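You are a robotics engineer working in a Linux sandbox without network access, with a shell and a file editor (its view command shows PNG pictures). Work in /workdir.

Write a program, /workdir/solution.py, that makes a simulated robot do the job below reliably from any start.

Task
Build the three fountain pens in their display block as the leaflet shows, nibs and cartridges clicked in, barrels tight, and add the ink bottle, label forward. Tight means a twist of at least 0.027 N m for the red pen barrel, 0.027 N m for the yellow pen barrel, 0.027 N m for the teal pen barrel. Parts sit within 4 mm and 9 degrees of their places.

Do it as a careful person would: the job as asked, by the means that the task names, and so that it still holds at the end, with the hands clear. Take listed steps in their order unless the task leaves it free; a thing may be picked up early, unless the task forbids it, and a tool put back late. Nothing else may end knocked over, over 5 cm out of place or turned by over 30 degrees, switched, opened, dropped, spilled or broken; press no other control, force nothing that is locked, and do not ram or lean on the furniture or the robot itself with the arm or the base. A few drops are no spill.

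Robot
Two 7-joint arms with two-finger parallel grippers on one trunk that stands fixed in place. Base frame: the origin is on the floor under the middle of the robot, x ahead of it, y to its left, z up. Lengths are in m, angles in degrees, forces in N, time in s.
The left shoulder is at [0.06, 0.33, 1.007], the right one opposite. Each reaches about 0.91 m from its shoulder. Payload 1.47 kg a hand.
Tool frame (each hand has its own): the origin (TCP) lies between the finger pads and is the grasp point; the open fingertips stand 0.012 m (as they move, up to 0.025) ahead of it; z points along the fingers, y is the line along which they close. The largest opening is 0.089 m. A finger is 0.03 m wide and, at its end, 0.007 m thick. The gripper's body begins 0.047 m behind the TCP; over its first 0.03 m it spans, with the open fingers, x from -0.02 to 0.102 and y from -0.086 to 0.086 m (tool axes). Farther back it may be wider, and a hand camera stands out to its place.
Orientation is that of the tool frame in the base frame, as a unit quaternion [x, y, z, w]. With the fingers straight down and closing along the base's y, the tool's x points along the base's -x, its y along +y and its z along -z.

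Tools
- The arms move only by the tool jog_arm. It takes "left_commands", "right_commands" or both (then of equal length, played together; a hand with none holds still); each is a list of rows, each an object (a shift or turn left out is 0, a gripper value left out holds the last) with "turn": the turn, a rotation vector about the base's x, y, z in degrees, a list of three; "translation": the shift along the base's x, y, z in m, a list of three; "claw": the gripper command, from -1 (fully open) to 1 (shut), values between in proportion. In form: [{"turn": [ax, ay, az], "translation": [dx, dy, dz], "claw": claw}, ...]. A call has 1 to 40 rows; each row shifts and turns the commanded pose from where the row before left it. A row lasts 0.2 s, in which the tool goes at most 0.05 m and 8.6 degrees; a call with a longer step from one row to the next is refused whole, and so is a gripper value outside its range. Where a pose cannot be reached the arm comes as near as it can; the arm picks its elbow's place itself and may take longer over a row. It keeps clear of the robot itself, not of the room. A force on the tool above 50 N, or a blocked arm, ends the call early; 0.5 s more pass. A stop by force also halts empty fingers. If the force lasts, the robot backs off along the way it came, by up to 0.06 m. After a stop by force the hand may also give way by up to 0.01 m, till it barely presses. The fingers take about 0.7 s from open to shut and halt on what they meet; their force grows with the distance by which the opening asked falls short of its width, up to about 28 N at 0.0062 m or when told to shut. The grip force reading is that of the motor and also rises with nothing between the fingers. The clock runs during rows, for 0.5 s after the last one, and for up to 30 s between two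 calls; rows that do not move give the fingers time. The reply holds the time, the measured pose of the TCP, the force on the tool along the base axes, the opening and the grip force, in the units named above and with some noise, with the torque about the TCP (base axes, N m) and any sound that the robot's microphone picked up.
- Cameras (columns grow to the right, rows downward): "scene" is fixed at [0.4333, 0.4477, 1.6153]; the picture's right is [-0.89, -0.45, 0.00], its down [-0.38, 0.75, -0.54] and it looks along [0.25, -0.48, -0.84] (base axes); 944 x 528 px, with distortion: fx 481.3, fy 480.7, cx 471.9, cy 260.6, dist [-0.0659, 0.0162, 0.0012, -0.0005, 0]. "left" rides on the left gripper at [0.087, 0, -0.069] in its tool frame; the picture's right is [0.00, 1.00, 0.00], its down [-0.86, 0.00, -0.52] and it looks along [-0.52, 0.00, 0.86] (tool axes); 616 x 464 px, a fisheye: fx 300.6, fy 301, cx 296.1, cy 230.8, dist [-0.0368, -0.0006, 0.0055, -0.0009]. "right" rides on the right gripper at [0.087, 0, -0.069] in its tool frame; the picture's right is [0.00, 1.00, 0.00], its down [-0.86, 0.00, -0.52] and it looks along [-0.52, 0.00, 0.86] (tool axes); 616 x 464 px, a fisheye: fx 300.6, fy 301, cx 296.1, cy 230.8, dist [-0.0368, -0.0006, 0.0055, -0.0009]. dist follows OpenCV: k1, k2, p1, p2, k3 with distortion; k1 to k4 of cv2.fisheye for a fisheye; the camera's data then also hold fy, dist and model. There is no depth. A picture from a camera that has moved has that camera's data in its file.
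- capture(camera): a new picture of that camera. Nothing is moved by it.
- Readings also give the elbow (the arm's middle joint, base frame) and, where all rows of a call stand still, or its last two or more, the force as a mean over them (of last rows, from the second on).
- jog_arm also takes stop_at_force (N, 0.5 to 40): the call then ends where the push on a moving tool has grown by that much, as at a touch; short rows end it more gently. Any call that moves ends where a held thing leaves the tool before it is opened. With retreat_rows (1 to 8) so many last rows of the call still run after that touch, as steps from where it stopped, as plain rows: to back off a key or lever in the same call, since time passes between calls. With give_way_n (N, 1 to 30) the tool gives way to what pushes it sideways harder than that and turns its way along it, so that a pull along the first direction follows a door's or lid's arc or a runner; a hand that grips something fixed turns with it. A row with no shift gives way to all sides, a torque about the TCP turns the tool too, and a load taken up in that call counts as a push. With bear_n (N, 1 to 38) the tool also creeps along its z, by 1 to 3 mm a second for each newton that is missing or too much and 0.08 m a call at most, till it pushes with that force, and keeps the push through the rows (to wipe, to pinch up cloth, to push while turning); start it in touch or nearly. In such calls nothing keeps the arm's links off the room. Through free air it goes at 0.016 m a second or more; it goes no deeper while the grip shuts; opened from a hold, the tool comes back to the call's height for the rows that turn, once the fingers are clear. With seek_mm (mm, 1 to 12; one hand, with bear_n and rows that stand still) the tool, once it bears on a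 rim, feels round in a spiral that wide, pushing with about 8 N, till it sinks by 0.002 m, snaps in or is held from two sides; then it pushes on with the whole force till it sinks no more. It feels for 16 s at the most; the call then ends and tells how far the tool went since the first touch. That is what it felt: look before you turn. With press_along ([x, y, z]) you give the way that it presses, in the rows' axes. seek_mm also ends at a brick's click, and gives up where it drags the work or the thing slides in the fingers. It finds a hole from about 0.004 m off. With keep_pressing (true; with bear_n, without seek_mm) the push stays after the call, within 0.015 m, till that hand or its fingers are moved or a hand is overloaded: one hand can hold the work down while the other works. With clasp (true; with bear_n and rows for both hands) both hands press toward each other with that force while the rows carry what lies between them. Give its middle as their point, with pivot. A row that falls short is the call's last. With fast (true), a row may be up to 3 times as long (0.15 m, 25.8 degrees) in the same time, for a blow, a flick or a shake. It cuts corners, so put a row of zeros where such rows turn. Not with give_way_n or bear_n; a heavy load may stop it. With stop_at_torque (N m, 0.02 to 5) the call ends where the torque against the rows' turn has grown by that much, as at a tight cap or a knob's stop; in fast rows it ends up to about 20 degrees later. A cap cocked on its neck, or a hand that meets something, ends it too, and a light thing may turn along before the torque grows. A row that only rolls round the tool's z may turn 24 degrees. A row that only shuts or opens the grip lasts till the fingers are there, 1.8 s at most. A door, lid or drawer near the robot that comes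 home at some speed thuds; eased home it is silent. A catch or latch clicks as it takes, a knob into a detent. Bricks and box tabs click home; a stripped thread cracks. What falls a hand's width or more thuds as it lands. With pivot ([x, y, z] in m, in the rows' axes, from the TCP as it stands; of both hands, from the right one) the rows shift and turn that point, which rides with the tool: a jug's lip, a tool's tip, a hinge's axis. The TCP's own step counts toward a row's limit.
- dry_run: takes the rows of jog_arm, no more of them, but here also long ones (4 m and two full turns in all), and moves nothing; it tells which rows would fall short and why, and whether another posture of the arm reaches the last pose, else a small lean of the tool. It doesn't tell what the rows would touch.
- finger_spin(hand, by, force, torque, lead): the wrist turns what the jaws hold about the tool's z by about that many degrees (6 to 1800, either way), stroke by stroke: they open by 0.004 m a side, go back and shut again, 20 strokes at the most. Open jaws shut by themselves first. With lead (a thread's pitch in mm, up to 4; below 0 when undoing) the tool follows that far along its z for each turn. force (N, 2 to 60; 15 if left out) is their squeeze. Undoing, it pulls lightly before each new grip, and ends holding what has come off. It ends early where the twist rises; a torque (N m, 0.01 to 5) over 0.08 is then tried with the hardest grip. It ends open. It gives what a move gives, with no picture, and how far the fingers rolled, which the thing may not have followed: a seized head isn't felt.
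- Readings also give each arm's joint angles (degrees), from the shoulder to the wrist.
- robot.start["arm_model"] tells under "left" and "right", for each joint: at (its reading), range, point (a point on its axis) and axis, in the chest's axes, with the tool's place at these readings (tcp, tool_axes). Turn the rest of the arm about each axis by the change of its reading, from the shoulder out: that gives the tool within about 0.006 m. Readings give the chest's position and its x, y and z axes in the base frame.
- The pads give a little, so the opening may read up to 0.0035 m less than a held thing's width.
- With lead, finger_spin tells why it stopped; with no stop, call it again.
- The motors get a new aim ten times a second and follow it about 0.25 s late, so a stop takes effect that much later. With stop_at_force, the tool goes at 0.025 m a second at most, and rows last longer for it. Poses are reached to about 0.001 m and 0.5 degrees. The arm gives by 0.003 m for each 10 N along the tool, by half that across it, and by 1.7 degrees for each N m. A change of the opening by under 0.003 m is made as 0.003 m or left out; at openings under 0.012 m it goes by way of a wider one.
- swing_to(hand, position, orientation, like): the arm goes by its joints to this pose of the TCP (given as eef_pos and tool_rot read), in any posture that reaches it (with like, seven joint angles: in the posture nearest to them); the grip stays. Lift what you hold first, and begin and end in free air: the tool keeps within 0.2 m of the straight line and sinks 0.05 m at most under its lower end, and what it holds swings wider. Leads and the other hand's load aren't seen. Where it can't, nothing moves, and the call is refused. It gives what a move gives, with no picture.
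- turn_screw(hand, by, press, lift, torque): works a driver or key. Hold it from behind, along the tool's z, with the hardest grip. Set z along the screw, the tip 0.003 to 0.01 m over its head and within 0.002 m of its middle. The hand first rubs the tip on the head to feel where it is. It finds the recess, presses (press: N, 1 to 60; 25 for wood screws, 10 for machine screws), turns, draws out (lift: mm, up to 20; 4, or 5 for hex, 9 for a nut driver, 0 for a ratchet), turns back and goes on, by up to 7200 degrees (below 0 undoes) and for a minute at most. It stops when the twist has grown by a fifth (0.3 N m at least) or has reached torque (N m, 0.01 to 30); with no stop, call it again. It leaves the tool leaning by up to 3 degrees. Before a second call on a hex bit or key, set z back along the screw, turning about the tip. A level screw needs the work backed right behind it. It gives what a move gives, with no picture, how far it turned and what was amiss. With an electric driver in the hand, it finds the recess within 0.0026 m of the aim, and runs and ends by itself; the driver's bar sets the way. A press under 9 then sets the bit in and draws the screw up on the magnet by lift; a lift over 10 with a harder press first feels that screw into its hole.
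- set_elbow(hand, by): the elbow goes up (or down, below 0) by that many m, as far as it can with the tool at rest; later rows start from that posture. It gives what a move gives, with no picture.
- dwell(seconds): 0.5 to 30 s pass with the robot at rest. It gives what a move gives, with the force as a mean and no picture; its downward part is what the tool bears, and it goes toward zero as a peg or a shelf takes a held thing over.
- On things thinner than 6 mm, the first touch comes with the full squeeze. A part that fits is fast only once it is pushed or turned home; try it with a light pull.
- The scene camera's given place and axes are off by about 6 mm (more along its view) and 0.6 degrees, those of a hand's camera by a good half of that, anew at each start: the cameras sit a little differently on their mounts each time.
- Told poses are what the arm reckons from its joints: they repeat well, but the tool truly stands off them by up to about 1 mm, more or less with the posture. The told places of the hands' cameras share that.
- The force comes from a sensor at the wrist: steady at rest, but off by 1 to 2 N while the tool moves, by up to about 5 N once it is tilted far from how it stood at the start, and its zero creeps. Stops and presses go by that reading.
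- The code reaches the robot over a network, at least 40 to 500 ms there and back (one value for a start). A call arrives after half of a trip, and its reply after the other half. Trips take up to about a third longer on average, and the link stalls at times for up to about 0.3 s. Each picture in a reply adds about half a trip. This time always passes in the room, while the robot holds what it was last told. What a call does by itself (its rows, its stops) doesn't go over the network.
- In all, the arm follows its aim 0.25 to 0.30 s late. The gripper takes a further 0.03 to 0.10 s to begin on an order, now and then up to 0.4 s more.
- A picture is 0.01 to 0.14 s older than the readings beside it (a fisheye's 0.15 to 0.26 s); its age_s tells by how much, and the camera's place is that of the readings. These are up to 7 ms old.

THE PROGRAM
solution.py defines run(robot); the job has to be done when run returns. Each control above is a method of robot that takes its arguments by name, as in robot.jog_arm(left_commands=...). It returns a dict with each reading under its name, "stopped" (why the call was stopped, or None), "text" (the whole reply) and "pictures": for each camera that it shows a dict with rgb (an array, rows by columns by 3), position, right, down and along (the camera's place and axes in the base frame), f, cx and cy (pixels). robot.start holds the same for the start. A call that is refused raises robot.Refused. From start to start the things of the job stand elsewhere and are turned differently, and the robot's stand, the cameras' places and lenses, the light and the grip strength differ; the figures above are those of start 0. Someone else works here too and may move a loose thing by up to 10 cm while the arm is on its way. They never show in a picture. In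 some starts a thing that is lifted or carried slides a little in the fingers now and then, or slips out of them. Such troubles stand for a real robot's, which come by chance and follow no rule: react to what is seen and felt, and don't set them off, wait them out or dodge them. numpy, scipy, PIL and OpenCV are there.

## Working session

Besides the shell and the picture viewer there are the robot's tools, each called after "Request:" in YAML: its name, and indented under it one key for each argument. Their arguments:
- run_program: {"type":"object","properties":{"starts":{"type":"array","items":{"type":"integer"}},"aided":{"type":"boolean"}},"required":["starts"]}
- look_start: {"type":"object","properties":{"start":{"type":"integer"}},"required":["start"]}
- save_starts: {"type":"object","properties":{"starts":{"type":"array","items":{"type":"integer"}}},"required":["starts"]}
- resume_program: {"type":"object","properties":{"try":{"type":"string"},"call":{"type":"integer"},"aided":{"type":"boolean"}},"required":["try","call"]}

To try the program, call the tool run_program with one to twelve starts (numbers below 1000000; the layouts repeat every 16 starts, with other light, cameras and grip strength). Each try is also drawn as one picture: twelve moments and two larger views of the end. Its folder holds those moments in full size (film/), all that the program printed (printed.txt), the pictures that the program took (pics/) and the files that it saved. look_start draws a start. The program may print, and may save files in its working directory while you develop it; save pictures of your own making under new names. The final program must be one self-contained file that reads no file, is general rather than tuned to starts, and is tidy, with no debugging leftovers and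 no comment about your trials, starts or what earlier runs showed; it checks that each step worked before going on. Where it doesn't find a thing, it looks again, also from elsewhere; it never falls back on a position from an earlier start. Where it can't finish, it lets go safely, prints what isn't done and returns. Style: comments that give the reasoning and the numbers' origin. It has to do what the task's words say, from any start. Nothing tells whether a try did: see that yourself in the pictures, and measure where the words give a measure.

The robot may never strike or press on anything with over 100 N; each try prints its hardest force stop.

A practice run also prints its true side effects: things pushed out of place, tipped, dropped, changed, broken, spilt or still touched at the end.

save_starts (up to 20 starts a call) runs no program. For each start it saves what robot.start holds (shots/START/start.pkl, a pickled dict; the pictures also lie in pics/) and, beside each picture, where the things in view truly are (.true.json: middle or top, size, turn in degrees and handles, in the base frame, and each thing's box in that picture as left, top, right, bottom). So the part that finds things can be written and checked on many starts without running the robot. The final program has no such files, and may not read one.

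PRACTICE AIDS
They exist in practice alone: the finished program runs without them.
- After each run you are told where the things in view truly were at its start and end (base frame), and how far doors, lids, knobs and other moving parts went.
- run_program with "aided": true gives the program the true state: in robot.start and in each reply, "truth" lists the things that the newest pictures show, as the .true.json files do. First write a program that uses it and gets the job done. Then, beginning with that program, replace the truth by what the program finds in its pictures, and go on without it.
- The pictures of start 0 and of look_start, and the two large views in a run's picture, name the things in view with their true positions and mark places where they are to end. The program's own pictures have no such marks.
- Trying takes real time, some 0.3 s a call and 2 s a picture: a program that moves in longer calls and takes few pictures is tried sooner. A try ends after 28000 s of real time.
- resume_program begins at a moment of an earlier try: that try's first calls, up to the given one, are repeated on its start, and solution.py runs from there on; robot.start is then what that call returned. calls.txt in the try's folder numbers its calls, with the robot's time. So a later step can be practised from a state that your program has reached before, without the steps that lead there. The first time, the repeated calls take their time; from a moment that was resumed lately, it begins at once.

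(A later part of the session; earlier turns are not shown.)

```bash
cd /workdir; cat > dev/aided1.py <<'EOF'
import numpy as np, time
from scipy.spatial.transform import Rotation as Rot
np.set_printoptions(precision=4,suppress=True,linewidth=160)
UP=np.array([0,0,1.])
def heading(a): a=np.radians(a); return np.array([np.cos(a),np.sin(a),0])
def ori(a,t):
    f=heading(a);t=np.radians(t)
    z=np.sin(t)*f-np.cos(t)*UP;x=np.cos(t)*f+np.sin(t)*UP
    return Rot.from_matrix(np.array([x,np.cross(z,x),z]).T)
def claw(g): return float(np.clip(1-2*g/0.0888,-1,1))
CORNER=np.array([-0.015,0,0.0243])
T={}
class Arm:
    def __init__(s,rb,h):
        s.rb=rb;s.h=h;s.side=1 if h=='left' else -1;s.sh=np.array([0.06,0.33*s.side,1.007]);s.r=rb.start;s.sync()
    def sync(s): s.cp,s.cR=s.p,s.R
    @property
    def R(s): return Rot.from_quat(s.r[s.h+'_tool_rot'])
    @property
    def p(s): return np.array(s.r[s.h+'_eef_pos'])+s.R.apply(CORNER)
    @property
    def F(s): return np.array(s.r[s.h+'_contact_force'])
    @property
    def M(s): return np.array(s.r[s.h+'_ft_torque'])
    @property
    def gap(s): return s.r[s.h+'_finger_gap']
    def az(s,p): return np.degrees(np.arctan2(p[1]-s.sh[1],p[0]-s.sh[0]))
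    def stretch(s,p,a,t): return np.linalg.norm(np.array(p)+ori(a,t).apply(np.array([-0.076,0,-0.247])-CORNER)-s.sh)
    def rows(s,p,R=None,g=None,step=0.04,turn=8):
        R=s.cR if R is None else R;p=np.array(p,float)
        w=(R*s.cR.inv()).as_rotvec(degrees=True)
        n=int(max(1,np.ceil(np.linalg.norm(p-s.cp)/step-1e-6),np.ceil(np.linalg.norm(w)/turn-1e-6)))
        out=[];p0,R0=s.cp,s.cR;last=p0-R0.apply(CORNER)
        for k in range(1,n+1):
            tcp=p0+(p-p0)*k/n-(Rot.from_rotvec(w*k/n,degrees=True)*R0).apply(CORNER)
            out.append({'translation':list(tcp-last),'turn':list(w/n)});last=tcp
        if g is not None: out[0]['claw']=claw(g)
        s.cp,s.cR=p,R
        return out
    def run(s,rows,tag='',**k):
        t=time.time()
        for i in range(0,len(rows),40):
            s.r=r=s.rb.jog_arm(**{s.h+'_commands':rows[i:i+40]},**k)
            if r['stopped']: break
        extra=[l[:150] for l in r['text'].split('\n') if not l.startswith(('left_','right_','clock','chest','left joints','right joints')) and 'changed by as much' not in l]
        print(tag,s.h[0],r['clock'],'p',s.p,'e',((s.p-s.cp)*1000).round(1),'F',s.F,'M',s.M,'g',s.gap,r[s.h+'_grasp_force'],'q',np.round(r[s.h+'_joint angles']).astype(int),'STOP' if r['stopped'] else '',extra or '','%.1fs'%(time.time()-t))
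        return r
    def go(s,p,R=None,g=None,step=0.04,tag='go'):
        s.run(s.rows(p,R,g,step),tag)
        if np.linalg.norm(s.p-s.cp)>0.0025: print('RESYNC');s.sync()
    def over(s,p,R,g=None,z=None):
        z=max(s.cp[2],p[2],z or 0)
        rows=s.rows([*s.cp[:2],z]) if z>s.cp[2]+0.001 else []
        rows+=s.rows([*p[:2],z],R,g)
        if z>p[2]+0.001: rows+=s.rows(p,step=0.025)
        s.run(rows,'over')
        if np.linalg.norm(s.p-s.cp)>0.0025: print('RESYNC');s.sync()
    def feel(s,z,f=3,step=0.003):
        r=s.run(s.rows([*s.cp[:2],z],step=step),'feel',stop_at_force=f)
        if r['stopped']: s.cp=np.array([*s.cp[:2],s.p[2]])
        return bool(r['stopped'])
    def grip(s,g): s.run([{'claw':claw(g)}],'grip')
    def look(s,*names):
        r=s.rb.capture(camera=s.h)
        for x in r['truth']: T[x['name']]=x
        for n in names:
            x=T[n];print('   T',n,x['centre'],x['yaw'],x['tilt'],x['foot_top_z'],'rel',((np.array(x['centre'])-s.p)*1000).round(1))
    def park(s): s.over(np.array([0.56,0.3*s.side,0.97]),ori(0,35))
def xy(n): return np.array(T[n]['centre'][:2])
def hole(u): return xy('pen display block')+u*heading(T['pen display block']['yaw'])[:2]
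def spiral(d):
    pts=[(i+j/2,j*0.866) for i in range(-4,5) for j in range(-4,5)]
    return [np.array(p)*d for p in sorted(pts,key=lambda p:(round(np.hypot(*p),2),np.arctan2(*p)))][:37]
def sink(a,c,zgoal,d):
    level=None;pts=spiral(d);n=0
    while a.feel(zgoal,2.5,0.002) and a.p[2]>zgoal+0.001:
        if level is None or a.p[2]<level-0.002: level=a.p[2];c=a.cp[:2].copy();pts=spiral(d)[1:]
        n+=1
        if not pts: print('SINK FAILED');return False
        o=pts.pop(0)
        a.run(a.rows([*a.cp[:2],level+0.0025])+[{}]+a.rows([*(c+o),level+0.002]),'peck')
    print('SUNK after',n);return True
def click(a,az):
    p0=a.p;f=heading(az);z0=p0[2]
    for i in range(12):
        drift=a.p-p0;drift[2]=0
        r=a.run(a.rows(a.cp-drift*0.7-0.004*UP-0.0006*f,step=0.002),'push')
        if 'snap' in r['text'] or a.F[2]>26: break
    a.run(a.rows([*p0[:2],a.p[2]+0.0005],step=0.005),'ease')
    print('CLICK','snap' in r['text'],i)
def tilt_for(a,p,az,lo=25):
    return next((t for t in range(lo,60) if a.stretch(p,az,t)<0.63),60)
def run(robot):
    for x in robot.start['truth']: T[x['name']]=x
    L,Rt=Arm(robot,'left'),Arm(robot,'right')
    for a in (L,Rt):
        for like in ([5,-9,0,125,0,44,0],a.r[a.h+'_joint angles'][:6]+[0]):
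            try:
                a.r=robot.swing_to(hand=a.h,position=[0.56,0.28*a.side,1.02],orientation=list(ori(-5*a.side,20).as_quat()),like=like);break
            except robot.Refused as e: print('REFUSED',e)
        a.sync();a.park();a.look()
    U={'red':-0.09,'yellow':-0.03,'teal':0.03}
    for kind,a,zg,foot,zrim,depth,d,order in (('pen cap',L,0.790,0.744,0.772,0.020,0.001,('teal','yellow','red')),('nib unit',L,0.797,0.764,0.812,0.023,0.001,('teal','yellow','red')),
            ('ink cartridge',Rt,0.773,0.745,0.829,0.009,0.0008,('red','yellow','teal')),('pen barrel',Rt,0.793,0.745,0.829,0.005,0.0007,('red','yellow','teal'))):
        (Rt if a is L else L).park()
        for col in order:
            n=col+' '+kind;print('=====',n);H=hole(U[col]);by=T['pen display block']['yaw']
            hold=zg-foot;zh=(0.862 if kind=='pen barrel' else zrim)+hold+0.008
            az=a.az(H);t=tilt_for(a,[*H,zh],az,30)
            az0=az+T[n]['yaw']-by if a is L else a.az(xy(n))
            print('tilt',t,az,az0)
            a.over(np.array([*xy(n),0.84]),ori(az0,t),0.03,z=0.92 if kind=='pen barrel' else 0.87);a.look(n)
            a.go([*xy(n),zg+0.025]);a.feel(zg,4,0.005);a.grip(0)
            a.go([*a.cp[:2],zg+0.035],step=0.012);a.look(n)
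            a.over(np.array([*H,zh]),ori(az,t),z=0.83+hold);a.look(n)
            H=hole(U[col]) if kind=='pen cap' else xy(col+{'nib unit':' pen cap','ink cartridge':' nib unit','pen barrel':' ink cartridge'}[kind])
            if kind=='nib unit': H=hole(U[col])
            a.go([*(a.cp[:2]+H-xy(n)),zh-0.004])
            if kind=='pen barrel': a.feel(zrim+hold+0.004,3,0.005)
            ok=sink(a,H,zrim+hold-depth,d)
            if not ok: return
            if kind in('nib unit','ink cartridge'): click(a,az)
            a.grip(0.03);a.go([*a.cp[:2],a.cp[2]+0.04],step=0.02);a.look(n)
    for col in ('red','yellow','teal'):
        n=col+' pen barrel';H=np.array([*hole(U[col]),0.873]);print('===== screw',n)
        a=min((L,Rt),key=lambda a:np.linalg.norm(H-a.sh));(Rt if a is L else L).park()
        az=a.az(H);t=45;half=max(k for k in range(0,49,4) if a.stretch(H,az+k,t)<0.63 or k==0);print('half',half)
        a.over(H+0.045*UP,ori(az+half,t),0.028);a.look(n);H[:2]=xy(n);a.go(H,step=0.015)
        for i in range(int(1080/(2*half))+3):
            a.run([{'claw':claw(0.0115)}]+a.rows(H-0.0004*UP,ori(az-half,t))+[{}],'stroke');m=a.M
            a.grip(0.028);print('   twist',(m-a.M).round(2))
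            if i%4==0 or i>1080/(2*half)-2: a.look(n)
            H[2]-=0.0015*2*half/360 if H[2]>0.8685 else 0
            a.run(a.rows(H,ori(az+half,t)),'back')
        a.go(H+0.045*UP);a.look(n,col+' pen cap','pen display block')
    a=Rt;L.park();n='square ink bottle';print('=====',n)
    t=45;a.over(np.array([*xy(n),0.83]),ori(T[n]['yaw']+90,t),0.06,z=0.92);a.look(n)
    a.go([*xy(n),0.82]);a.feel(0.766,4,0.005);a.grip(0);a.go([*a.cp[:2],0.83],step=0.015);a.look(n)
    az=T['pen display block']['yaw']+90;H=hole(0.085)
    a.over(np.array([*(H-0.07*heading(az)[:2]),0.83]),ori(az,t));a.go([*H,0.81],step=0.01);a.look(n)
    a.feel(0.77,3,0.002);a.look(n);a.grip(0.043);a.go([*a.cp[:2],0.83],step=0.01);a.look(n);a.go(a.cp-0.08*heading(az));a.park();robot.capture(camera='scene')
EOF
cp dev/aided1.py solution.py
```

```text
(no output)
```

Request:
run_program:
  starts: [5,1]
  aided: true

```text
start 5: the program ran to its end; ended at 356 s after 264 calls; force stops 0; side effects: wj pen red ink is still touched; picture: runs/015_start5/film.png
truly, at the start (base frame, m): pen display block middle [0.792, 0.004, 0.756], turned -102.0 degrees; red pen cap middle [0.634, 0.202, 0.775], turned -71.0 degrees; yellow pen cap middle [0.653, 0.145, 0.775], turned -71.0 degrees; teal pen cap middle [0.615, 0.259, 0.775], turned -71.0 degrees; square ink bottle middle [0.575, -0.245, 0.77], turned -49.0 degrees; red nib unit middle [0.595, 0.125, 0.785], turned -71.0 degrees; red ink cartridge middle [0.682, -0.353, 0.769], turned -107.0 degrees; red pen barrel middle [0.756, -0.312, 0.785], turned -107.0 degrees; yellow nib unit middle [0.556, 0.239, 0.785], turned -71.0 degrees; yellow ink cartridge middle [0.699, -0.295, 0.769], turned -107.0 degrees;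 yellow pen barrel middle [0.739, -0.37, 0.785], turned -107.0 degrees; teal nib unit middle [0.576, 0.182, 0.785], turned -71.0 degrees; teal ink cartridge middle [0.716, -0.238, 0.769], turned -107.0 degrees; teal pen barrel middle [0.773, -0.255, 0.785], turned -107.0 degrees; pen parts rack middle [0.607, 0.193, 0.765], turned -71.0 degrees
truly, at the end (base frame, m): pen display block middle [0.792, 0.004, 0.756], turned -102.0 degrees; red pen cap middle [0.811, 0.091, 0.781], turned -107.0 degrees; yellow pen cap middle [0.797, 0.034, 0.781], turned -98.0 degrees; teal pen cap middle [0.784, -0.025, 0.781], turned -101.0 degrees; square ink bottle middle [0.575, -0.245, 0.77], turned -49.0 degrees; red nib unit middle [0.813, 0.09, 0.808], turned -108.0 degrees; red ink cartridge middle [0.813, 0.09, 0.848], turned -76.0 degrees; red pen barrel middle [0.756, -0.312, 0.785], turned -107.0 degrees; yellow nib unit middle [0.798, 0.034, 0.808], turned -100.0 degrees; yellow ink cartridge middle [0.699, -0.295, 0.769], turned -107.0 degrees; yellow pen barrel middle [0.739, -0.37, 0.785], turned -107.0 degrees; teal nib unit middle [0.785, -0.025, 0.808], turned -102.0 degrees; teal ink cartridge middle [0.716, -0.238, 0.769], turned -107.0 degrees; teal pen barrel middle [0.773, -0.255, 0.785], turned -107.0 degrees; leaflet middle [1.016, -0.068, 0.873], turned -102.0 degrees; pen parts rack middle [0.607, 0.193, 0.765], turned -71.0 degrees
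0.06] g 0.0072 27.4 q [30 65 -1 50  1 21  0]   2.7s
feel r 334.5 p [0.8136 0.0917 0.8517] e [-0.1  0.4  3.7] F [0.  0.3 1. ] M [-0.04 -0.01 -0.02] g 0.0072 28.3 q [30 66 -1 50  1 21  0] STOP  3.2s
peck r 335.7 p [0.8131 0.0903 0.8534] e [-0.2 -0.3 -0.3] F [-0.1  0.7  0.1] M [-0.09 -0.03 -0.07] g 0.0072 28.1 q [30 65 -1 50  1 21  0]   3.5s
feel r 337.2 p [0.8133 0.0907 0.8521] e [0.  0.1 4.1] F [-0.1  0.3  0.9] M [-0.03 -0.03 -0.02] g 0.0072 28.4 q [30 65 -1 50  1 21  0] STOP  3.5s
peck r 338.5 p [0.8116 0.0901 0.8533] e [-0.5  0.2 -0.4] F [0.  0.4 0.1] M [-0.05 -0.03 -0.04] g 0.0072 27.8 q [30 64 -1 52  1 20  0]   2.1s
feel r 339.9 p [0.8121 0.0907 0.8519] e [0.  0.8 3.9] F [0.1 0.2 1.1] M [-0.03 -0.01 -0.02] g 0.0072 28.0 q [30 65 -1 51  1 20  0] STOP  3.0s
peck r 341.2 p [0.8103 0.0898 0.8536] e [-0.2 -0.1 -0.1] F [0.  0.5 0.1] M [-0.06 -0.01 -0.05] g 0.0072 27.6 q [30 64 -1 52  1 20  0]   2.1s
feel r 342.7 p [0.81   0.0903 0.8518] e [-0.5  0.4  3.8] F [0.2 0.3 1.1] M [-0.04  0.   -0.01] g 0.0072 28.1 q [30 64 -1 52  1 20  0] STOP  2.4s
peck r 343.9 p [0.8088 0.0919 0.8538] e [-0.5 -0.2  0.1] F [0.  0.3 0.2] M [-0.05 -0.03 -0.05] g 0.0072 27.6 q [30 64 -1 53  1 20  0]   1.8s
feel r 345.2 p [0.8092 0.092  0.8529] e [-0.1 -0.   4.9] F [0.2 0.6 0.5] M [-0.07  0.   -0.05] g 0.0072 28.1 q [30 64 -1 52  1 20  0] STOP  1.7s
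peck r 346.4 p [0.8096 0.0942 0.8536] e [-0.9  0.1 -0.1] F [0.  0.4 0.1] M [-0.05 -0.01 -0.04] g 0.0072 27.5 q [30 65 -1 51  1 20  0]   1.7s
feel r 348.0 p [0.8104 0.0943 0.8519] e [-0.1  0.2  3.9] F [0.  0.3 0.8] M [-0.04 -0.03 -0.04] g 0.0072 28.0 q [30 65 -1 51  1 20  0] STOP  2.1s
peck r 349.2 p [0.8123 0.0942 0.8535] e [-0.6  0.1 -0.2] F [0.  0.5 0.2] M [-0.07  0.   -0.04] g 0.0072 27.9 q [30 66 -1 50  1 21  0]   2.6s
feel r 350.8 p [0.8129 0.0942 0.8518] e [0.  0.1 3.8] F [ 0.1 -0.1  0.8] M [-0.02 -0.01 -0.01] g 0.0072 27.7 q [30 66 -1 49  1 21  0] STOP  2.8s
peck r 352.0 p [0.814  0.0924 0.8539] e [-0.1  0.3  0.2] F [-0.1  0.6  0.2] M [-0.07 -0.02 -0.05] g 0.0072 27.9 q [30 66 -1 49  1 21  0]   1.6s
feel r 353.6 p [0.8135 0.0924 0.852 ] e [-0.6  0.4  4. ] F [-0.2  0.3  1.3] M [-0.06 -0.03 -0.04] g 0.0072 28.4 q [30 66 -1 49  1 21  0] STOP  2.3s
peck r 354.8 p [0.8126 0.09   0.8533] e [-0.3  0.1 -0.4] F [0.  0.9 0.5] M [-0.09 -0.03 -0.08] g 0.0072 27.7 q [30 65 -1 51  1 20  0]   2.2s
feel r 356.2 p [0.8129 0.0901 0.8521] e [0.  0.2 4.1] F [0.  0.7 1. ] M [-0.09 -0.01 -0.06] g 0.0072 28.0 q [30 65 -1 51  1 20  0] STOP  1.8s
SINK FAILED

start 1: the program ran to its end; ended at 279 s after 216 calls; force stops 0; side effects: wj pen red ink is still touched; picture: runs/015_start1/film.png
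truly, at the start (base frame, m): pen display block middle [0.791, -0.009, 0.756], turned -78.0 degrees; red pen cap middle [0.643, 0.234, 0.775], turned -103.0 degrees; yellow pen cap middle [0.63, 0.176, 0.775], turned -103.0 degrees; teal pen cap middle [0.657, 0.292, 0.775], turned -103.0 degrees; square ink bottle middle [0.607, -0.105, 0.77], turned -72.0 degrees; red nib unit middle [0.57, 0.19, 0.785], turned -103.0 degrees; red ink cartridge middle [0.671, -0.316, 0.769], turned -85.0 degrees; red pen barrel middle [0.725, -0.251, 0.785], turned -85.0 degrees; yellow nib unit middle [0.597, 0.306, 0.785], turned -103.0 degrees; yellow ink cartridge middle [0.666, -0.256, 0.769], turned -85.0 degrees; yellow pen barrel middle [0.731, -0.311, 0.785], turned -85.0 degrees; teal nib unit middle [0.583, 0.248, 0.785], turned -103.0 degrees; teal ink cartridge middle [0.661, -0.196, 0.769], turned -85.0 degrees; teal pen barrel middle [0.72, -0.191, 0.785], turned -85.0 degrees; pen parts rack middle [0.696, -0.254, 0.75], turned -85.0 degrees
truly, at the end (base frame, m): pen display block middle [0.791, -0.009, 0.756], turned -78.0 degrees; red pen cap middle [0.772, 0.079, 0.781], turned -82.0 degrees; yellow pen cap middle [0.783, 0.02, 0.781], turned -75.0 degrees; teal pen cap middle [0.796, -0.038, 0.781], turned -73.0 degrees; square ink bottle middle [0.607, -0.105, 0.77], turned -72.0 degrees; red nib unit middle [0.774, 0.078, 0.808], turned -83.0 degrees; red ink cartridge middle [0.774, 0.078, 0.848], turned -51.0 degrees; red pen barrel middle [0.725, -0.251, 0.785], turned -85.0 degrees; yellow nib unit middle [0.785, 0.021, 0.808], turned -77.0 degrees; yellow ink cartridge middle [0.666, -0.256, 0.769], turned -85.0 degrees; yellow pen barrel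 middle [0.731, -0.311, 0.785], turned -85.0 degrees; teal nib unit middle [0.797, -0.038, 0.808], turned -76.0 degrees; teal ink cartridge middle [0.661, -0.196, 0.769], turned -85.0 degrees; teal pen barrel middle [0.72, -0.191, 0.785], turned -85.0 degrees; leaflet middle [0.997, 0.103, 0.873], turned -84.0 degrees; pen parts rack middle [0.615, 0.241, 0.765], turned -103.0 degrees
0.05  0.07 -0.01] g 0.0072 27.9 q [27 61  5 51 -6 36  3]   2.5s
feel r 258.2 p [0.7752 0.0795 0.8519] e [-0.1  1.2  3.9] F [ 0.3 -0.2  1.1] M [-0.01  0.07  0.02] g 0.0072 27.9 q [27 61  5 51 -6 36  3] STOP  2.8s
peck r 259.4 p [0.7746 0.078  0.8536] e [-0.3  0.4 -0.1] F [0.1 0.  0.3] M [-0.03  0.05  0.  ] g 0.0072 27.7 q [27 60  5 52 -6 36  3]   3.2s
feel r 260.8 p [0.7751 0.0785 0.8521] e [0.2 0.9 4.1] F [0.1 0.  1.2] M [-0.04  0.05 -0.01] g 0.0072 28.0 q [27 61  5 51 -6 36  3] STOP  3.0s
peck r 262.1 p [0.7735 0.0777 0.8536] e [-0.2  0.8 -0.1] F [0.2 0.  0.3] M [-0.03  0.06  0.  ] g 0.0072 27.6 q [27 60  5 52 -6 36  3]   2.6s
feel r 263.4 p [0.7736 0.0784 0.8519] e [-0.1  1.5  3.9] F [0.2 0.2 1.1] M [-0.04  0.06 -0.02] g 0.0072 27.7 q [27 60  5 52 -6 36  3] STOP  2.9s
peck r 264.7 p [0.772  0.077  0.8538] e [-0.1  0.1  0.1] F [0.3 0.2 0.3] M [-0.05  0.07 -0.01] g 0.0072 28.1 q [27 59  5 54 -6 35  3]   1.9s
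feel r 266.1 p [0.7722 0.0775 0.8518] e [0.1 0.6 3.8] F [ 0.4 -0.1  1.3] M [-0.02  0.08  0.02] g 0.0072 27.9 q [27 60  5 53 -6 35  3] STOP  2.5s
peck r 267.3 p [0.7711 0.0791 0.8542] e [0.2 0.1 0.5] F [0.3 0.1 0.2] M [-0.04  0.06  0.  ] g 0.0072 27.7 q [28 59  5 53 -6 35  3]   1.9s
feel r 268.8 p [0.7709 0.0792 0.8516] e [-0.   0.2  3.6] F [ 0.3 -0.1  1.3] M [-0.02  0.05  0.  ] g 0.0072 28.0 q [28 60  5 53 -6 35  3] STOP  2.6s
peck r 270.0 p [0.7721 0.0813 0.8544] e [-0.   0.2  0.7] F [0.4 0.2 0.3] M [-0.06  0.09 -0.01] g 0.0072 27.9 q [28 60  5 52 -6 36  3]   2.3s
feel r 271.5 p [0.7725 0.0813 0.8518] e [0.4 0.2 3.8] F [0.3 0.2 1.3] M [-0.08  0.09 -0.01] g 0.0072 27.9 q [28 60  5 52 -6 36  3] STOP  2.3s
peck r 272.7 p [0.7744 0.0813 0.854 ] e [-0.1  0.2  0.3] F [0.1 0.2 0.5] M [-0.07  0.05 -0.02] g 0.0072 27.8 q [28 61  5 50 -6 37  3]   1.9s
feel r 274.1 p [0.7746 0.0816 0.8522] e [0.1 0.5 4.2] F [0.2 0.1 1.3] M [-0.05  0.07  0.  ] g 0.0072 27.4 q [28 61  5 50 -6 37  3] STOP  3.9s
peck r 275.3 p [0.7754 0.0798 0.8536] e [-0.3  0.8 -0.1] F [0.4 0.  0.3] M [-0.03  0.09  0.01] g 0.0072 28.2 q [27 61  5 50 -6 37  3]   2.4s
feel r 276.7 p [0.7756 0.0801 0.8516] e [-0.1  1.1  3.6] F [0.3 0.2 1.3] M [-0.06  0.09  0.  ] g 0.0072 28.5 q [28 61  5 50 -6 37  3] STOP  3.0s
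peck r 278.0 p [0.7743 0.0773 0.8537] e [-0.2  0.4  0. ] F [0.3 0.1 0.4] M [-0.06  0.08 -0.01] g 0.0072 28.1 q [27 60  5 52 -6 36  3]   2.6s
feel r 279.4 p [0.7746 0.078  0.8515] e [0.1 1.1 3.5] F [0.2 0.  1.2] M [-0.03  0.05  0.01] g 0.0072 27.8 q [27 60  5 52 -6 36  3] STOP  2.5s
SINK FAILED
```

```bash
cd /workdir; for R in $(ls -d runs/* | tail -2); do echo $R; grep -E "^=====|^tilt|SUNK|SINK|CLICK|RESYNC|REFUSED|half|twist|heard" $R/printed.txt | sed -E 's/.*(heard[^]]*).*/\1/' | cut -c1-60 | tr '\n' '|' ; echo; done
```

```text
runs/015_start1
===== teal pen cap|tilt 32 -26.54799772411145 -51.54799772411144|SUNK after 4|===== yellow pen cap|tilt 30 -23.13464490588008 -48.13464490588008|SUNK after 5|===== red pen cap|tilt 30 -19.409340961237504 -44.409340961237504|SUNK after 2|===== teal nib unit|tilt 33 -26.54799772411145 -51.54799772411144|SUNK after 0|heard: snap'|CLICK True 4|===== yellow nib unit|tilt 30 -23.13464490588008 -48.13464490588008|SUNK after 0|heard: snap'|CLICK True 4|===== red nib unit|tilt 30 -19.409340961237504 -44.409340961237504|SUNK after 0|heard: snap'|CLICK True 4|RESYNC|===== red ink cartridge|tilt 32 29.866713647663815 1.3126032374634675|SINK FAILED|
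runs/015_start5
===== teal pen cap|tilt 30 -26.08707277866345 4.912927221336545|SUNK after 16|===== yellow pen cap|tilt 30 -21.892386760176382 9.107613239823621|SUNK after 19|===== red pen cap|tilt 30 -17.587990590740034 13.412009409259966|SUNK after 0|===== teal nib unit|tilt 30 -26.08707277866345 4.912927221336545|SUNK after 0|heard: snap'|CLICK True 4|===== yellow nib unit|tilt 30 -21.892386760176382 9.107613239823621|RESYNC|SUNK after 0|heard: snap'|CLICK True 4|===== red nib unit|tilt 30 -17.587990590740034 13.412009409259966|SUNK after 0|heard: snap'|CLICK True 4|===== red ink cartridge|tilt 44 29.34370683612921 -2.11768938117441|SINK FAILED|
```

```bash
cd /workdir; ls; ls dev runs; cat dev/aided1.py
```

```text
dev
pics
runs
shots
solution.py
start0
dev:
aided1.py
cam.py
ik.py
kin.py
lib.py
mont.py

runs:
002_start0
003_start12
004_start12
005_start12
006_start12
007_start12
008_start12
009_start12
010_start12
011_start12
012_start12
013_start1
014_start1
015_start1
015_start5
import numpy as np, time
from scipy.spatial.transform import Rotation as Rot
np.set_printoptions(precision=4,suppress=True,linewidth=160)
UP=np.array([0,0,1.])
def heading(a): a=np.radians(a); return np.array([np.cos(a),np.sin(a),0])
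def ori(a,t):
    f=heading(a);t=np.radians(t)
    z=np.sin(t)*f-np.cos(t)*UP;x=np.cos(t)*f+np.sin(t)*UP
    return Rot.from_matrix(np.array([x,np.cross(z,x),z]).T)
def claw(g): return float(np.clip(1-2*g/0.0888,-1,1))
CORNER=np.array([-0.015,0,0.0243])
T={}
class Arm:
    def __init__(s,rb,h):
        s.rb=rb;s.h=h;s.side=1 if h=='left' else -1;s.sh=np.array([0.06,0.33*s.side,1.007]);s.r=rb.start;s.sync()
    def sync(s): s.cp,s.cR=s.p,s.R
    @property
    def R(s): return Rot.from_quat(s.r[s.h+'_tool_rot'])
    @property
    def p(s): return np.array(s.r[s.h+'_eef_pos'])+s.R.apply(CORNER)
    @property
    def F(s): return np.array(s.r[s.h+'_contact_force'])
    @property
    def M(s): return np.array(s.r[s.h+'_ft_torque'])
    @property
    def gap(s): return s.r[s.h+'_finger_gap']
    def az(s,p): return np.degrees(np.arctan2(p[1]-s.sh[1],p[0]-s.sh[0]))
    def stretch(s,p,a,t): return np.linalg.norm(np.array(p)+ori(a,t).apply(np.array([-0.076,0,-0.247])-CORNER)-s.sh)
    def rows(s,p,R=None,g=None,step=0.04,turn=8):
        R=s.cR if R is None else R;p=np.array(p,float)
        w=(R*s.cR.inv()).as_rotvec(degrees=True)
        n=int(max(1,np.ceil(np.linalg.norm(p-s.cp)/step-1e-6),np.ceil(np.linalg.norm(w)/turn-1e-6)))
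        out=[];p0,R0=s.cp,s.cR;last=p0-R0.apply(CORNER)
        for k in range(1,n+1):
            tcp=p0+(p-p0)*k/n-(Rot.from_rotvec(w*k/n,degrees=True)*R0).apply(CORNER)
            out.append({'translation':list(tcp-last),'turn':list(w/n)});last=tcp
        if g is not None: out[0]['claw']=claw(g)
        s.cp,s.cR=p,R
        return out
    def run(s,rows,tag='',**k):
        t=time.time()
        for i in range(0,len(rows),40):
            s.r=r=s.rb.jog_arm(**{s.h+'_commands':rows[i:i+40]},**k)
            if r['stopped']: break
        extra=[l[:150] for l in r['text'].split('\n') if not l.startswith(('left_','right_','clock','chest','left joints','right joints')) and 'changed by as much' not in l]
        print(tag,s.h[0],r['clock'],'p',s.p,'e',((s.p-s.cp)*1000).round(1),'F',s.F,'M',s.M,'g',s.gap,r[s.h+'_grasp_force'],'q',np.round(r[s.h+'_joint angles']).astype(int),'STOP' if r['stopped'] else '',extra or '','%.1fs'%(time.time()-t))
        return r
    def go(s,p,R=None,g=None,step=0.04,tag='go'):
        s.run(s.rows(p,R,g,step),tag)
        if np.linalg.norm(s.p-s.cp)>0.0025: print('RESYNC');s.sync()
    def over(s,p,R,g=None,z=None):
        z=max(s.cp[2],p[2],z or 0)
        rows=s.rows([*s.cp[:2],z]) if z>s.cp[2]+0.001 else []
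        rows+=s.rows([*p[:2],z],R,g)
        if z>p[2]+0.001: rows+=s.rows(p,step=0.025)
        s.run(rows,'over')
        if np.linalg.norm(s.p-s.cp)>0.0025: print('RESYNC');s.sync()
    def feel(s,z,f=3,step=0.003):
        r=s.run(s.rows([*s.cp[:2],z],step=step),'feel',stop_at_force=f)
        if r['stopped']: s.cp=np.array([*s.cp[:2],s.p[2]])
        return bool(r['stopped'])
    def grip(s,g): s.run([{'claw':claw(g)}],'grip')
    def look(s,*names):
        r=s.rb.capture(camera=s.h)
        for x in r['truth']: T[x['name']]=x
        for n in names:
            x=T[n];print('   T',n,x['centre'],x['yaw'],x['tilt'],x['foot_top_z'],'rel',((np.array(x['centre'])-s.p)*1000).round(1))
    def park(s): s.over(np.array([0.56,0.3*s.side,0.97]),ori(0,35))
def xy(n): return np.array(T[n]['centre'][:2])
def hole(u): return xy('pen display block')+u*heading(T['pen display block']['yaw'])[:2]
def spiral(d):
    pts=[(i+j/2,j*0.866) for i in range(-4,5) for j in range(-4,5)]
    return [np.array(p)*d for p in sorted(pts,key=lambda p:(round(np.hypot(*p),2),np.arctan2(*p)))][:37]
def sink(a,c,zgoal,d):
    level=None;pts=spiral(d);n=0
    while a.feel(zgoal,2.5,0.002) and a.p[2]>zgoal+0.001:
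        if level is None or a.p[2]<level-0.002: level=a.p[2];c=a.cp[:2].copy();pts=spiral(d)[1:]
        n+=1
        if not pts: print('SINK FAILED');return False
        o=pts.pop(0)
        a.run(a.rows([*a.cp[:2],level+0.0025])+[{}]+a.rows([*(c+o),level+0.002]),'peck')
    print('SUNK after',n);return True
def click(a,az):
    p0=a.p;f=heading(az);z0=p0[2]
    for i in range(12):
        drift=a.p-p0;drift[2]=0
        r=a.run(a.rows(a.cp-drift*0.7-0.004*UP-0.0006*f,step=0.002),'push')
        if 'snap' in r['text'] or a.F[2]>26: break
    a.run(a.rows([*p0[:2],a.p[2]+0.0005],step=0.005),'ease')
    print('CLICK','snap' in r['text'],i)
def tilt_for(a,p,az,lo=25):
    return next((t for t in range(lo,60) if a.stretch(p,az,t)<0.63),60)
def run(robot):
    for x in robot.start['truth']: T[x['name']]=x
    L,Rt=Arm(robot,'left'),Arm(robot,'right')
    for a in (L,Rt):
        for like in ([5,-9,0,125,0,44,0],a.r[a.h+'_joint angles'][:6]+[0]):
            try:
                a.r=robot.swing_to(hand=a.h,position=[0.56,0.28*a.side,1.02],orientation=list(ori(-5*a.side,20).as_quat()),like=like);break
            except robot.Refused as e: print('REFUSED',e)
        a.sync();a.park();a.look()
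    U={'red':-0.09,'yellow':-0.03,'teal':0.03}
    for kind,a,zg,foot,zrim,depth,d,order in (('pen cap',L,0.790,0.744,0.772,0.020,0.001,('teal','yellow','red')),('nib unit',L,0.797,0.764,0.812,0.023,0.001,('teal','yellow','red')),
            ('ink cartridge',Rt,0.773,0.745,0.829,0.009,0.0008,('red','yellow','teal')),('pen barrel',Rt,0.793,0.745,0.829,0.005,0.0007,('red','yellow','teal'))):
        (Rt if a is L else L).park()
        for col in order:
            n=col+' '+kind;print('=====',n);H=hole(U[col]);by=T['pen display block']['yaw']
            hold=zg-foot;zh=(0.862 if kind=='pen barrel' else zrim)+hold+0.008
            az=a.az(H);t=tilt_for(a,[*H,zh],az,30)
            az0=az+T[n]['yaw']-by if a is L else a.az(xy(n))
            print('tilt',t,az,az0)
            a.over(np.array([*xy(n),0.84]),ori(az0,t),0.03,z=0.92 if kind=='pen barrel' else 0.87);a.look(n)
            a.go([*xy(n),zg+0.025]);a.feel(zg,4,0.005);a.grip(0)
            a.go([*a.cp[:2],zg+0.035],step=0.012);a.look(n)
            a.over(np.array([*H,zh]),ori(az,t),z=0.83+hold);a.look(n)
            H=hole(U[col]) if kind=='pen cap' else xy(col+{'nib unit':' pen cap','ink cartridge':' nib unit','pen barrel':' ink cartridge'}[kind])
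            if kind=='nib unit': H=hole(U[col])
            a.go([*(a.cp[:2]+H-xy(n)),zh-0.004])
            if kind=='pen barrel': a.feel(zrim+hold+0.004,3,0.005)
            ok=sink(a,H,zrim+hold-depth,d)
            if not ok: return
            if kind in('nib unit','ink cartridge'): click(a,az)
            a.grip(0.03);a.go([*a.cp[:2],a.cp[2]+0.04],step=0.02);a.look(n)
    for col in ('red','yellow','teal'):
        n=col+' pen barrel';H=np.array([*hole(U[col]),0.873]);print('===== screw',n)
        a=min((L,Rt),key=lambda a:np.linalg.norm(H-a.sh));(Rt if a is L else L).park()
        az=a.az(H);t=45;half=max(k for k in range(0,49,4) if a.stretch(H,az+k,t)<0.63 or k==0);print('half',half)
        a.over(H+0.045*UP,ori(az+half,t),0.028);a.look(n);H[:2]=xy(n);a.go(H,step=0.015)
        for i in range(int(1080/(2*half))+3):
            a.run([{'claw':claw(0.0115)}]+a.rows(H-0.0004*UP,ori(az-half,t))+[{}],'stroke');m=a.M
            a.grip(0.028);print('   twist',(m-a.M).round(2))
            if i%4==0 or i>1080/(2*half)-2: a.look(n)
            H[2]-=0.0015*2*half/360 if H[2]>0.8685 else 0
            a.run(a.rows(H,ori(az+half,t)),'back')
        a.go(H+0.045*UP);a.look(n,col+' pen cap','pen display block')
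    a=Rt;L.park();n='square ink bottle';print('=====',n)
    t=45;a.over(np.array([*xy(n),0.83]),ori(T[n]['yaw']+90,t),0.06,z=0.92);a.look(n)
    a.go([*xy(n),0.82]);a.feel(0.766,4,0.005);a.grip(0);a.go([*a.cp[:2],0.83],step=0.015);a.look(n)
    az=T['pen display block']['yaw']+90;H=hole(0.085)
    a.over(np.array([*(H-0.07*heading(az)[:2]),0.83]),ori(az,t));a.go([*H,0.81],step=0.01);a.look(n)
    a.feel(0.77,3,0.002);a.look(n);a.grip(0.043);a.go([*a.cp[:2],0.83],step=0.01);a.look(n);a.go(a.cp-0.08*heading(az));a.park();robot.capture(camera='scene')
```

```bash
cd /workdir; cat dev/cam.py; cat dev/kin.py; cat dev/mont.py; nproc; free -g
```

```text
import numpy as np, json, cv2
from PIL import Image
def load(path):
    j=json.load(open(path+'.json')); j['rgb']=np.array(Image.open(path+'.png').convert('RGB'))
    for k in ('position','right','down','along','dist'): j[k]=np.array(j[k],float)
    return j
def proj(c,P):
    R=np.array([c['right'],c['down'],c['along']]); q=(np.asarray(P)-c['position'])@R.T
    k=c['dist']
    if c['model']=='fisheye':
        r=np.hypot(q[...,0],q[...,1])+1e-12; t=np.arctan2(r,q[...,2]); t2=t*t
        td=t*(1+t2*(k[0]+t2*(k[1]+t2*(k[2]+t2*k[3]))))
        x=q[...,0]/r*td;y=q[...,1]/r*td
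    else:
        a=q[...,0]/q[...,2];b=q[...,1]/q[...,2];r2=a*a+b*b;s=1+r2*(k[0]+r2*(k[1]+r2*k[4]))
        x=a*s+2*k[2]*a*b+k[3]*(r2+2*a*a);y=b*s+k[2]*(r2+2*b*b)+2*k[3]*a*b
    return np.stack([c['f']*x+c['cx'],c['fy']*y+c['cy']],-1)
def plane(c,o,u,v,ur,vr,res):
    U,V=np.meshgrid(np.arange(ur[0],ur[1],res),np.arange(vr[0],vr[1],res))
    P=np.array(o)+U[...,None]*np.array(u)+V[...,None]*np.array(v)
    m=proj(c,P).astype(np.float32)
    return cv2.remap(c['rgb'],m[...,0],m[...,1],cv2.INTER_CUBIC)
def grid(im,ur,vr,res,step=0.01):
    im=im.copy()
    for u in np.arange(np.ceil(ur[0]/step)*step,ur[1],step):
        x=int(round((u-ur[0])/res)); cv2.line(im,(x,0),(x,8),(0,255,0)); cv2.putText(im,str(int(round(u*1000))),(x-8,20),0,0.35,(0,255,0))
        for v in np.arange(np.ceil(vr[0]/step)*step,vr[1],step):
            y=int(round((v-vr[0])/res)); cv2.circle(im,(x,y),1,(0,255,0),-1)
    for v in np.arange(np.ceil(vr[0]/step)*step,vr[1],step):
        y=int(round((v-vr[0])/res)); cv2.putText(im,str(int(round(v*1000))),(0,y+4),0,0.35,(0,255,0))
    return im
import numpy as np, pickle, json
from scipy.spatial.transform import Rotation as Rot
d=pickle.load(open('/workdir/shots/0/start.pkl','rb'))
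def fk(m,q,chest=np.array([0,0,1.007])):
    R=np.eye(3);t=np.zeros(3);pts=[];axs=[]
    for i in range(7):
        p=R@np.array(m['point'][i])+t;a=R@np.array(m['axis'][i]);a/=np.linalg.norm(a)
        pts.append(p+chest);axs.append(a)
        Q=Rot.from_rotvec(a*np.radians(q[i]-m['at'][i])).as_matrix()
        R=Q@R;t=Q@(t-p)+p
    return R@np.array(m['tcp'])+t+chest,R@np.array(m['tool_axes']).T,np.array(pts),np.array(axs)
if __name__=='__main__':
    np.set_printoptions(precision=4,suppress=True)
    m=d['arm_model']['left']
    for q in ([17.4, 72.4, 33.0, 19.3, -32.9, 85.8, -158.1],[13.0, 49.4, 19.9, 73.1, -66.2, 29.0, -111.9],[-25.5, 39.0, 45.3, 75.7, -27.2, 76.4, -175.5]):
        p,R,pts,axs=fk(m,q);print(p,R[:,2],pts[4],np.linalg.norm(pts[4]-pts[0]))
    for q4 in range(-3,60,6):
        p,R,pts,axs=fk(m,[0,0,0,q4,0,0,0]);print(q4,np.linalg.norm(pts[4]-pts[0]))
    p,R,pts,axs=fk(m,[0]*7);print(p,R,pts,axs)
    p,R,pts,axs=fk(d['arm_model']['right'],[0]*7);print(p,R,pts,axs)
    for s in range(16):
        T={}
        for c in ('scene','left','right'):
            for x in json.load(open(f'/workdir/shots/{s}/pics/000_{c}.true.json'))['things']: T[x['name']]=x
        L=np.array([0.06,0.33]);Rr=np.array([0.06,-0.33])
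        dist=lambda n,S: np.linalg.norm(np.array(T[n]['centre'][:2])-S) if n in T else 0
        b=T['pen display block'];c=np.array(b['centre'][:2]);u=np.array([np.cos(np.radians(b['yaw'])),np.sin(np.radians(b['yaw']))])
        hs=[c+u*k for k in (-0.085,-0.025,0.035,0.09)]
        print(s,'caps %.3f'%max(dist(k+' pen cap',L) for k in ('red','yellow','teal')),'barrel %.3f'%max(dist(k+' pen barrel',Rr) for k in ('red','yellow','teal')),
          'L',np.array([np.linalg.norm(h-L) for h in hs]).round(3),'R',np.array([np.linalg.norm(h-Rr) for h in hs]).round(3),'yaws',b['yaw'],T['red pen cap']['yaw'],T['red pen barrel']['yaw'],T['square ink bottle']['yaw'],
          T['red pen cap']['centre'][:2],T['red pen barrel']['centre'][:2],T['yellow pen cap']['centre'][1]<T['red pen cap']['centre'][1]<T['teal pen cap']['centre'][1])
import sys
from PIL import Image, ImageDraw
def mont(files,out,cols=2,scale=1.0,crop=None):
    ims=[Image.open(f).convert('RGB') for f in files]
    if crop: ims=[i.crop(crop) for i in ims]
    ims=[i.resize((int(i.width*scale),int(i.height*scale)),Image.LANCZOS) for i in ims]
    w=max(i.width for i in ims);h=max(i.height for i in ims)
    M=Image.new('RGB',(w*cols,h*((len(ims)+cols-1)//cols)))
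    for k,i in enumerate(ims):
        ImageDraw.Draw(i).text((3,3),files[k].split('/')[-1],fill=(255,255,0))
        M.paste(i,((k%cols)*w,(k//cols)*h))
    M.save(out)
if __name__=='__main__':
    out=sys.argv[1];cols=int(sys.argv[2]);scale=float(sys.argv[3]);crop=None if sys.argv[4]=='-' else tuple(map(int,sys.argv[4].split(',')))
    mont(sys.argv[5:],out,cols,scale,crop)
2
               total        used        free      shared  buff/cache   available
Mem:               3           0           3           0           0           3
Swap:              0           0           0
```

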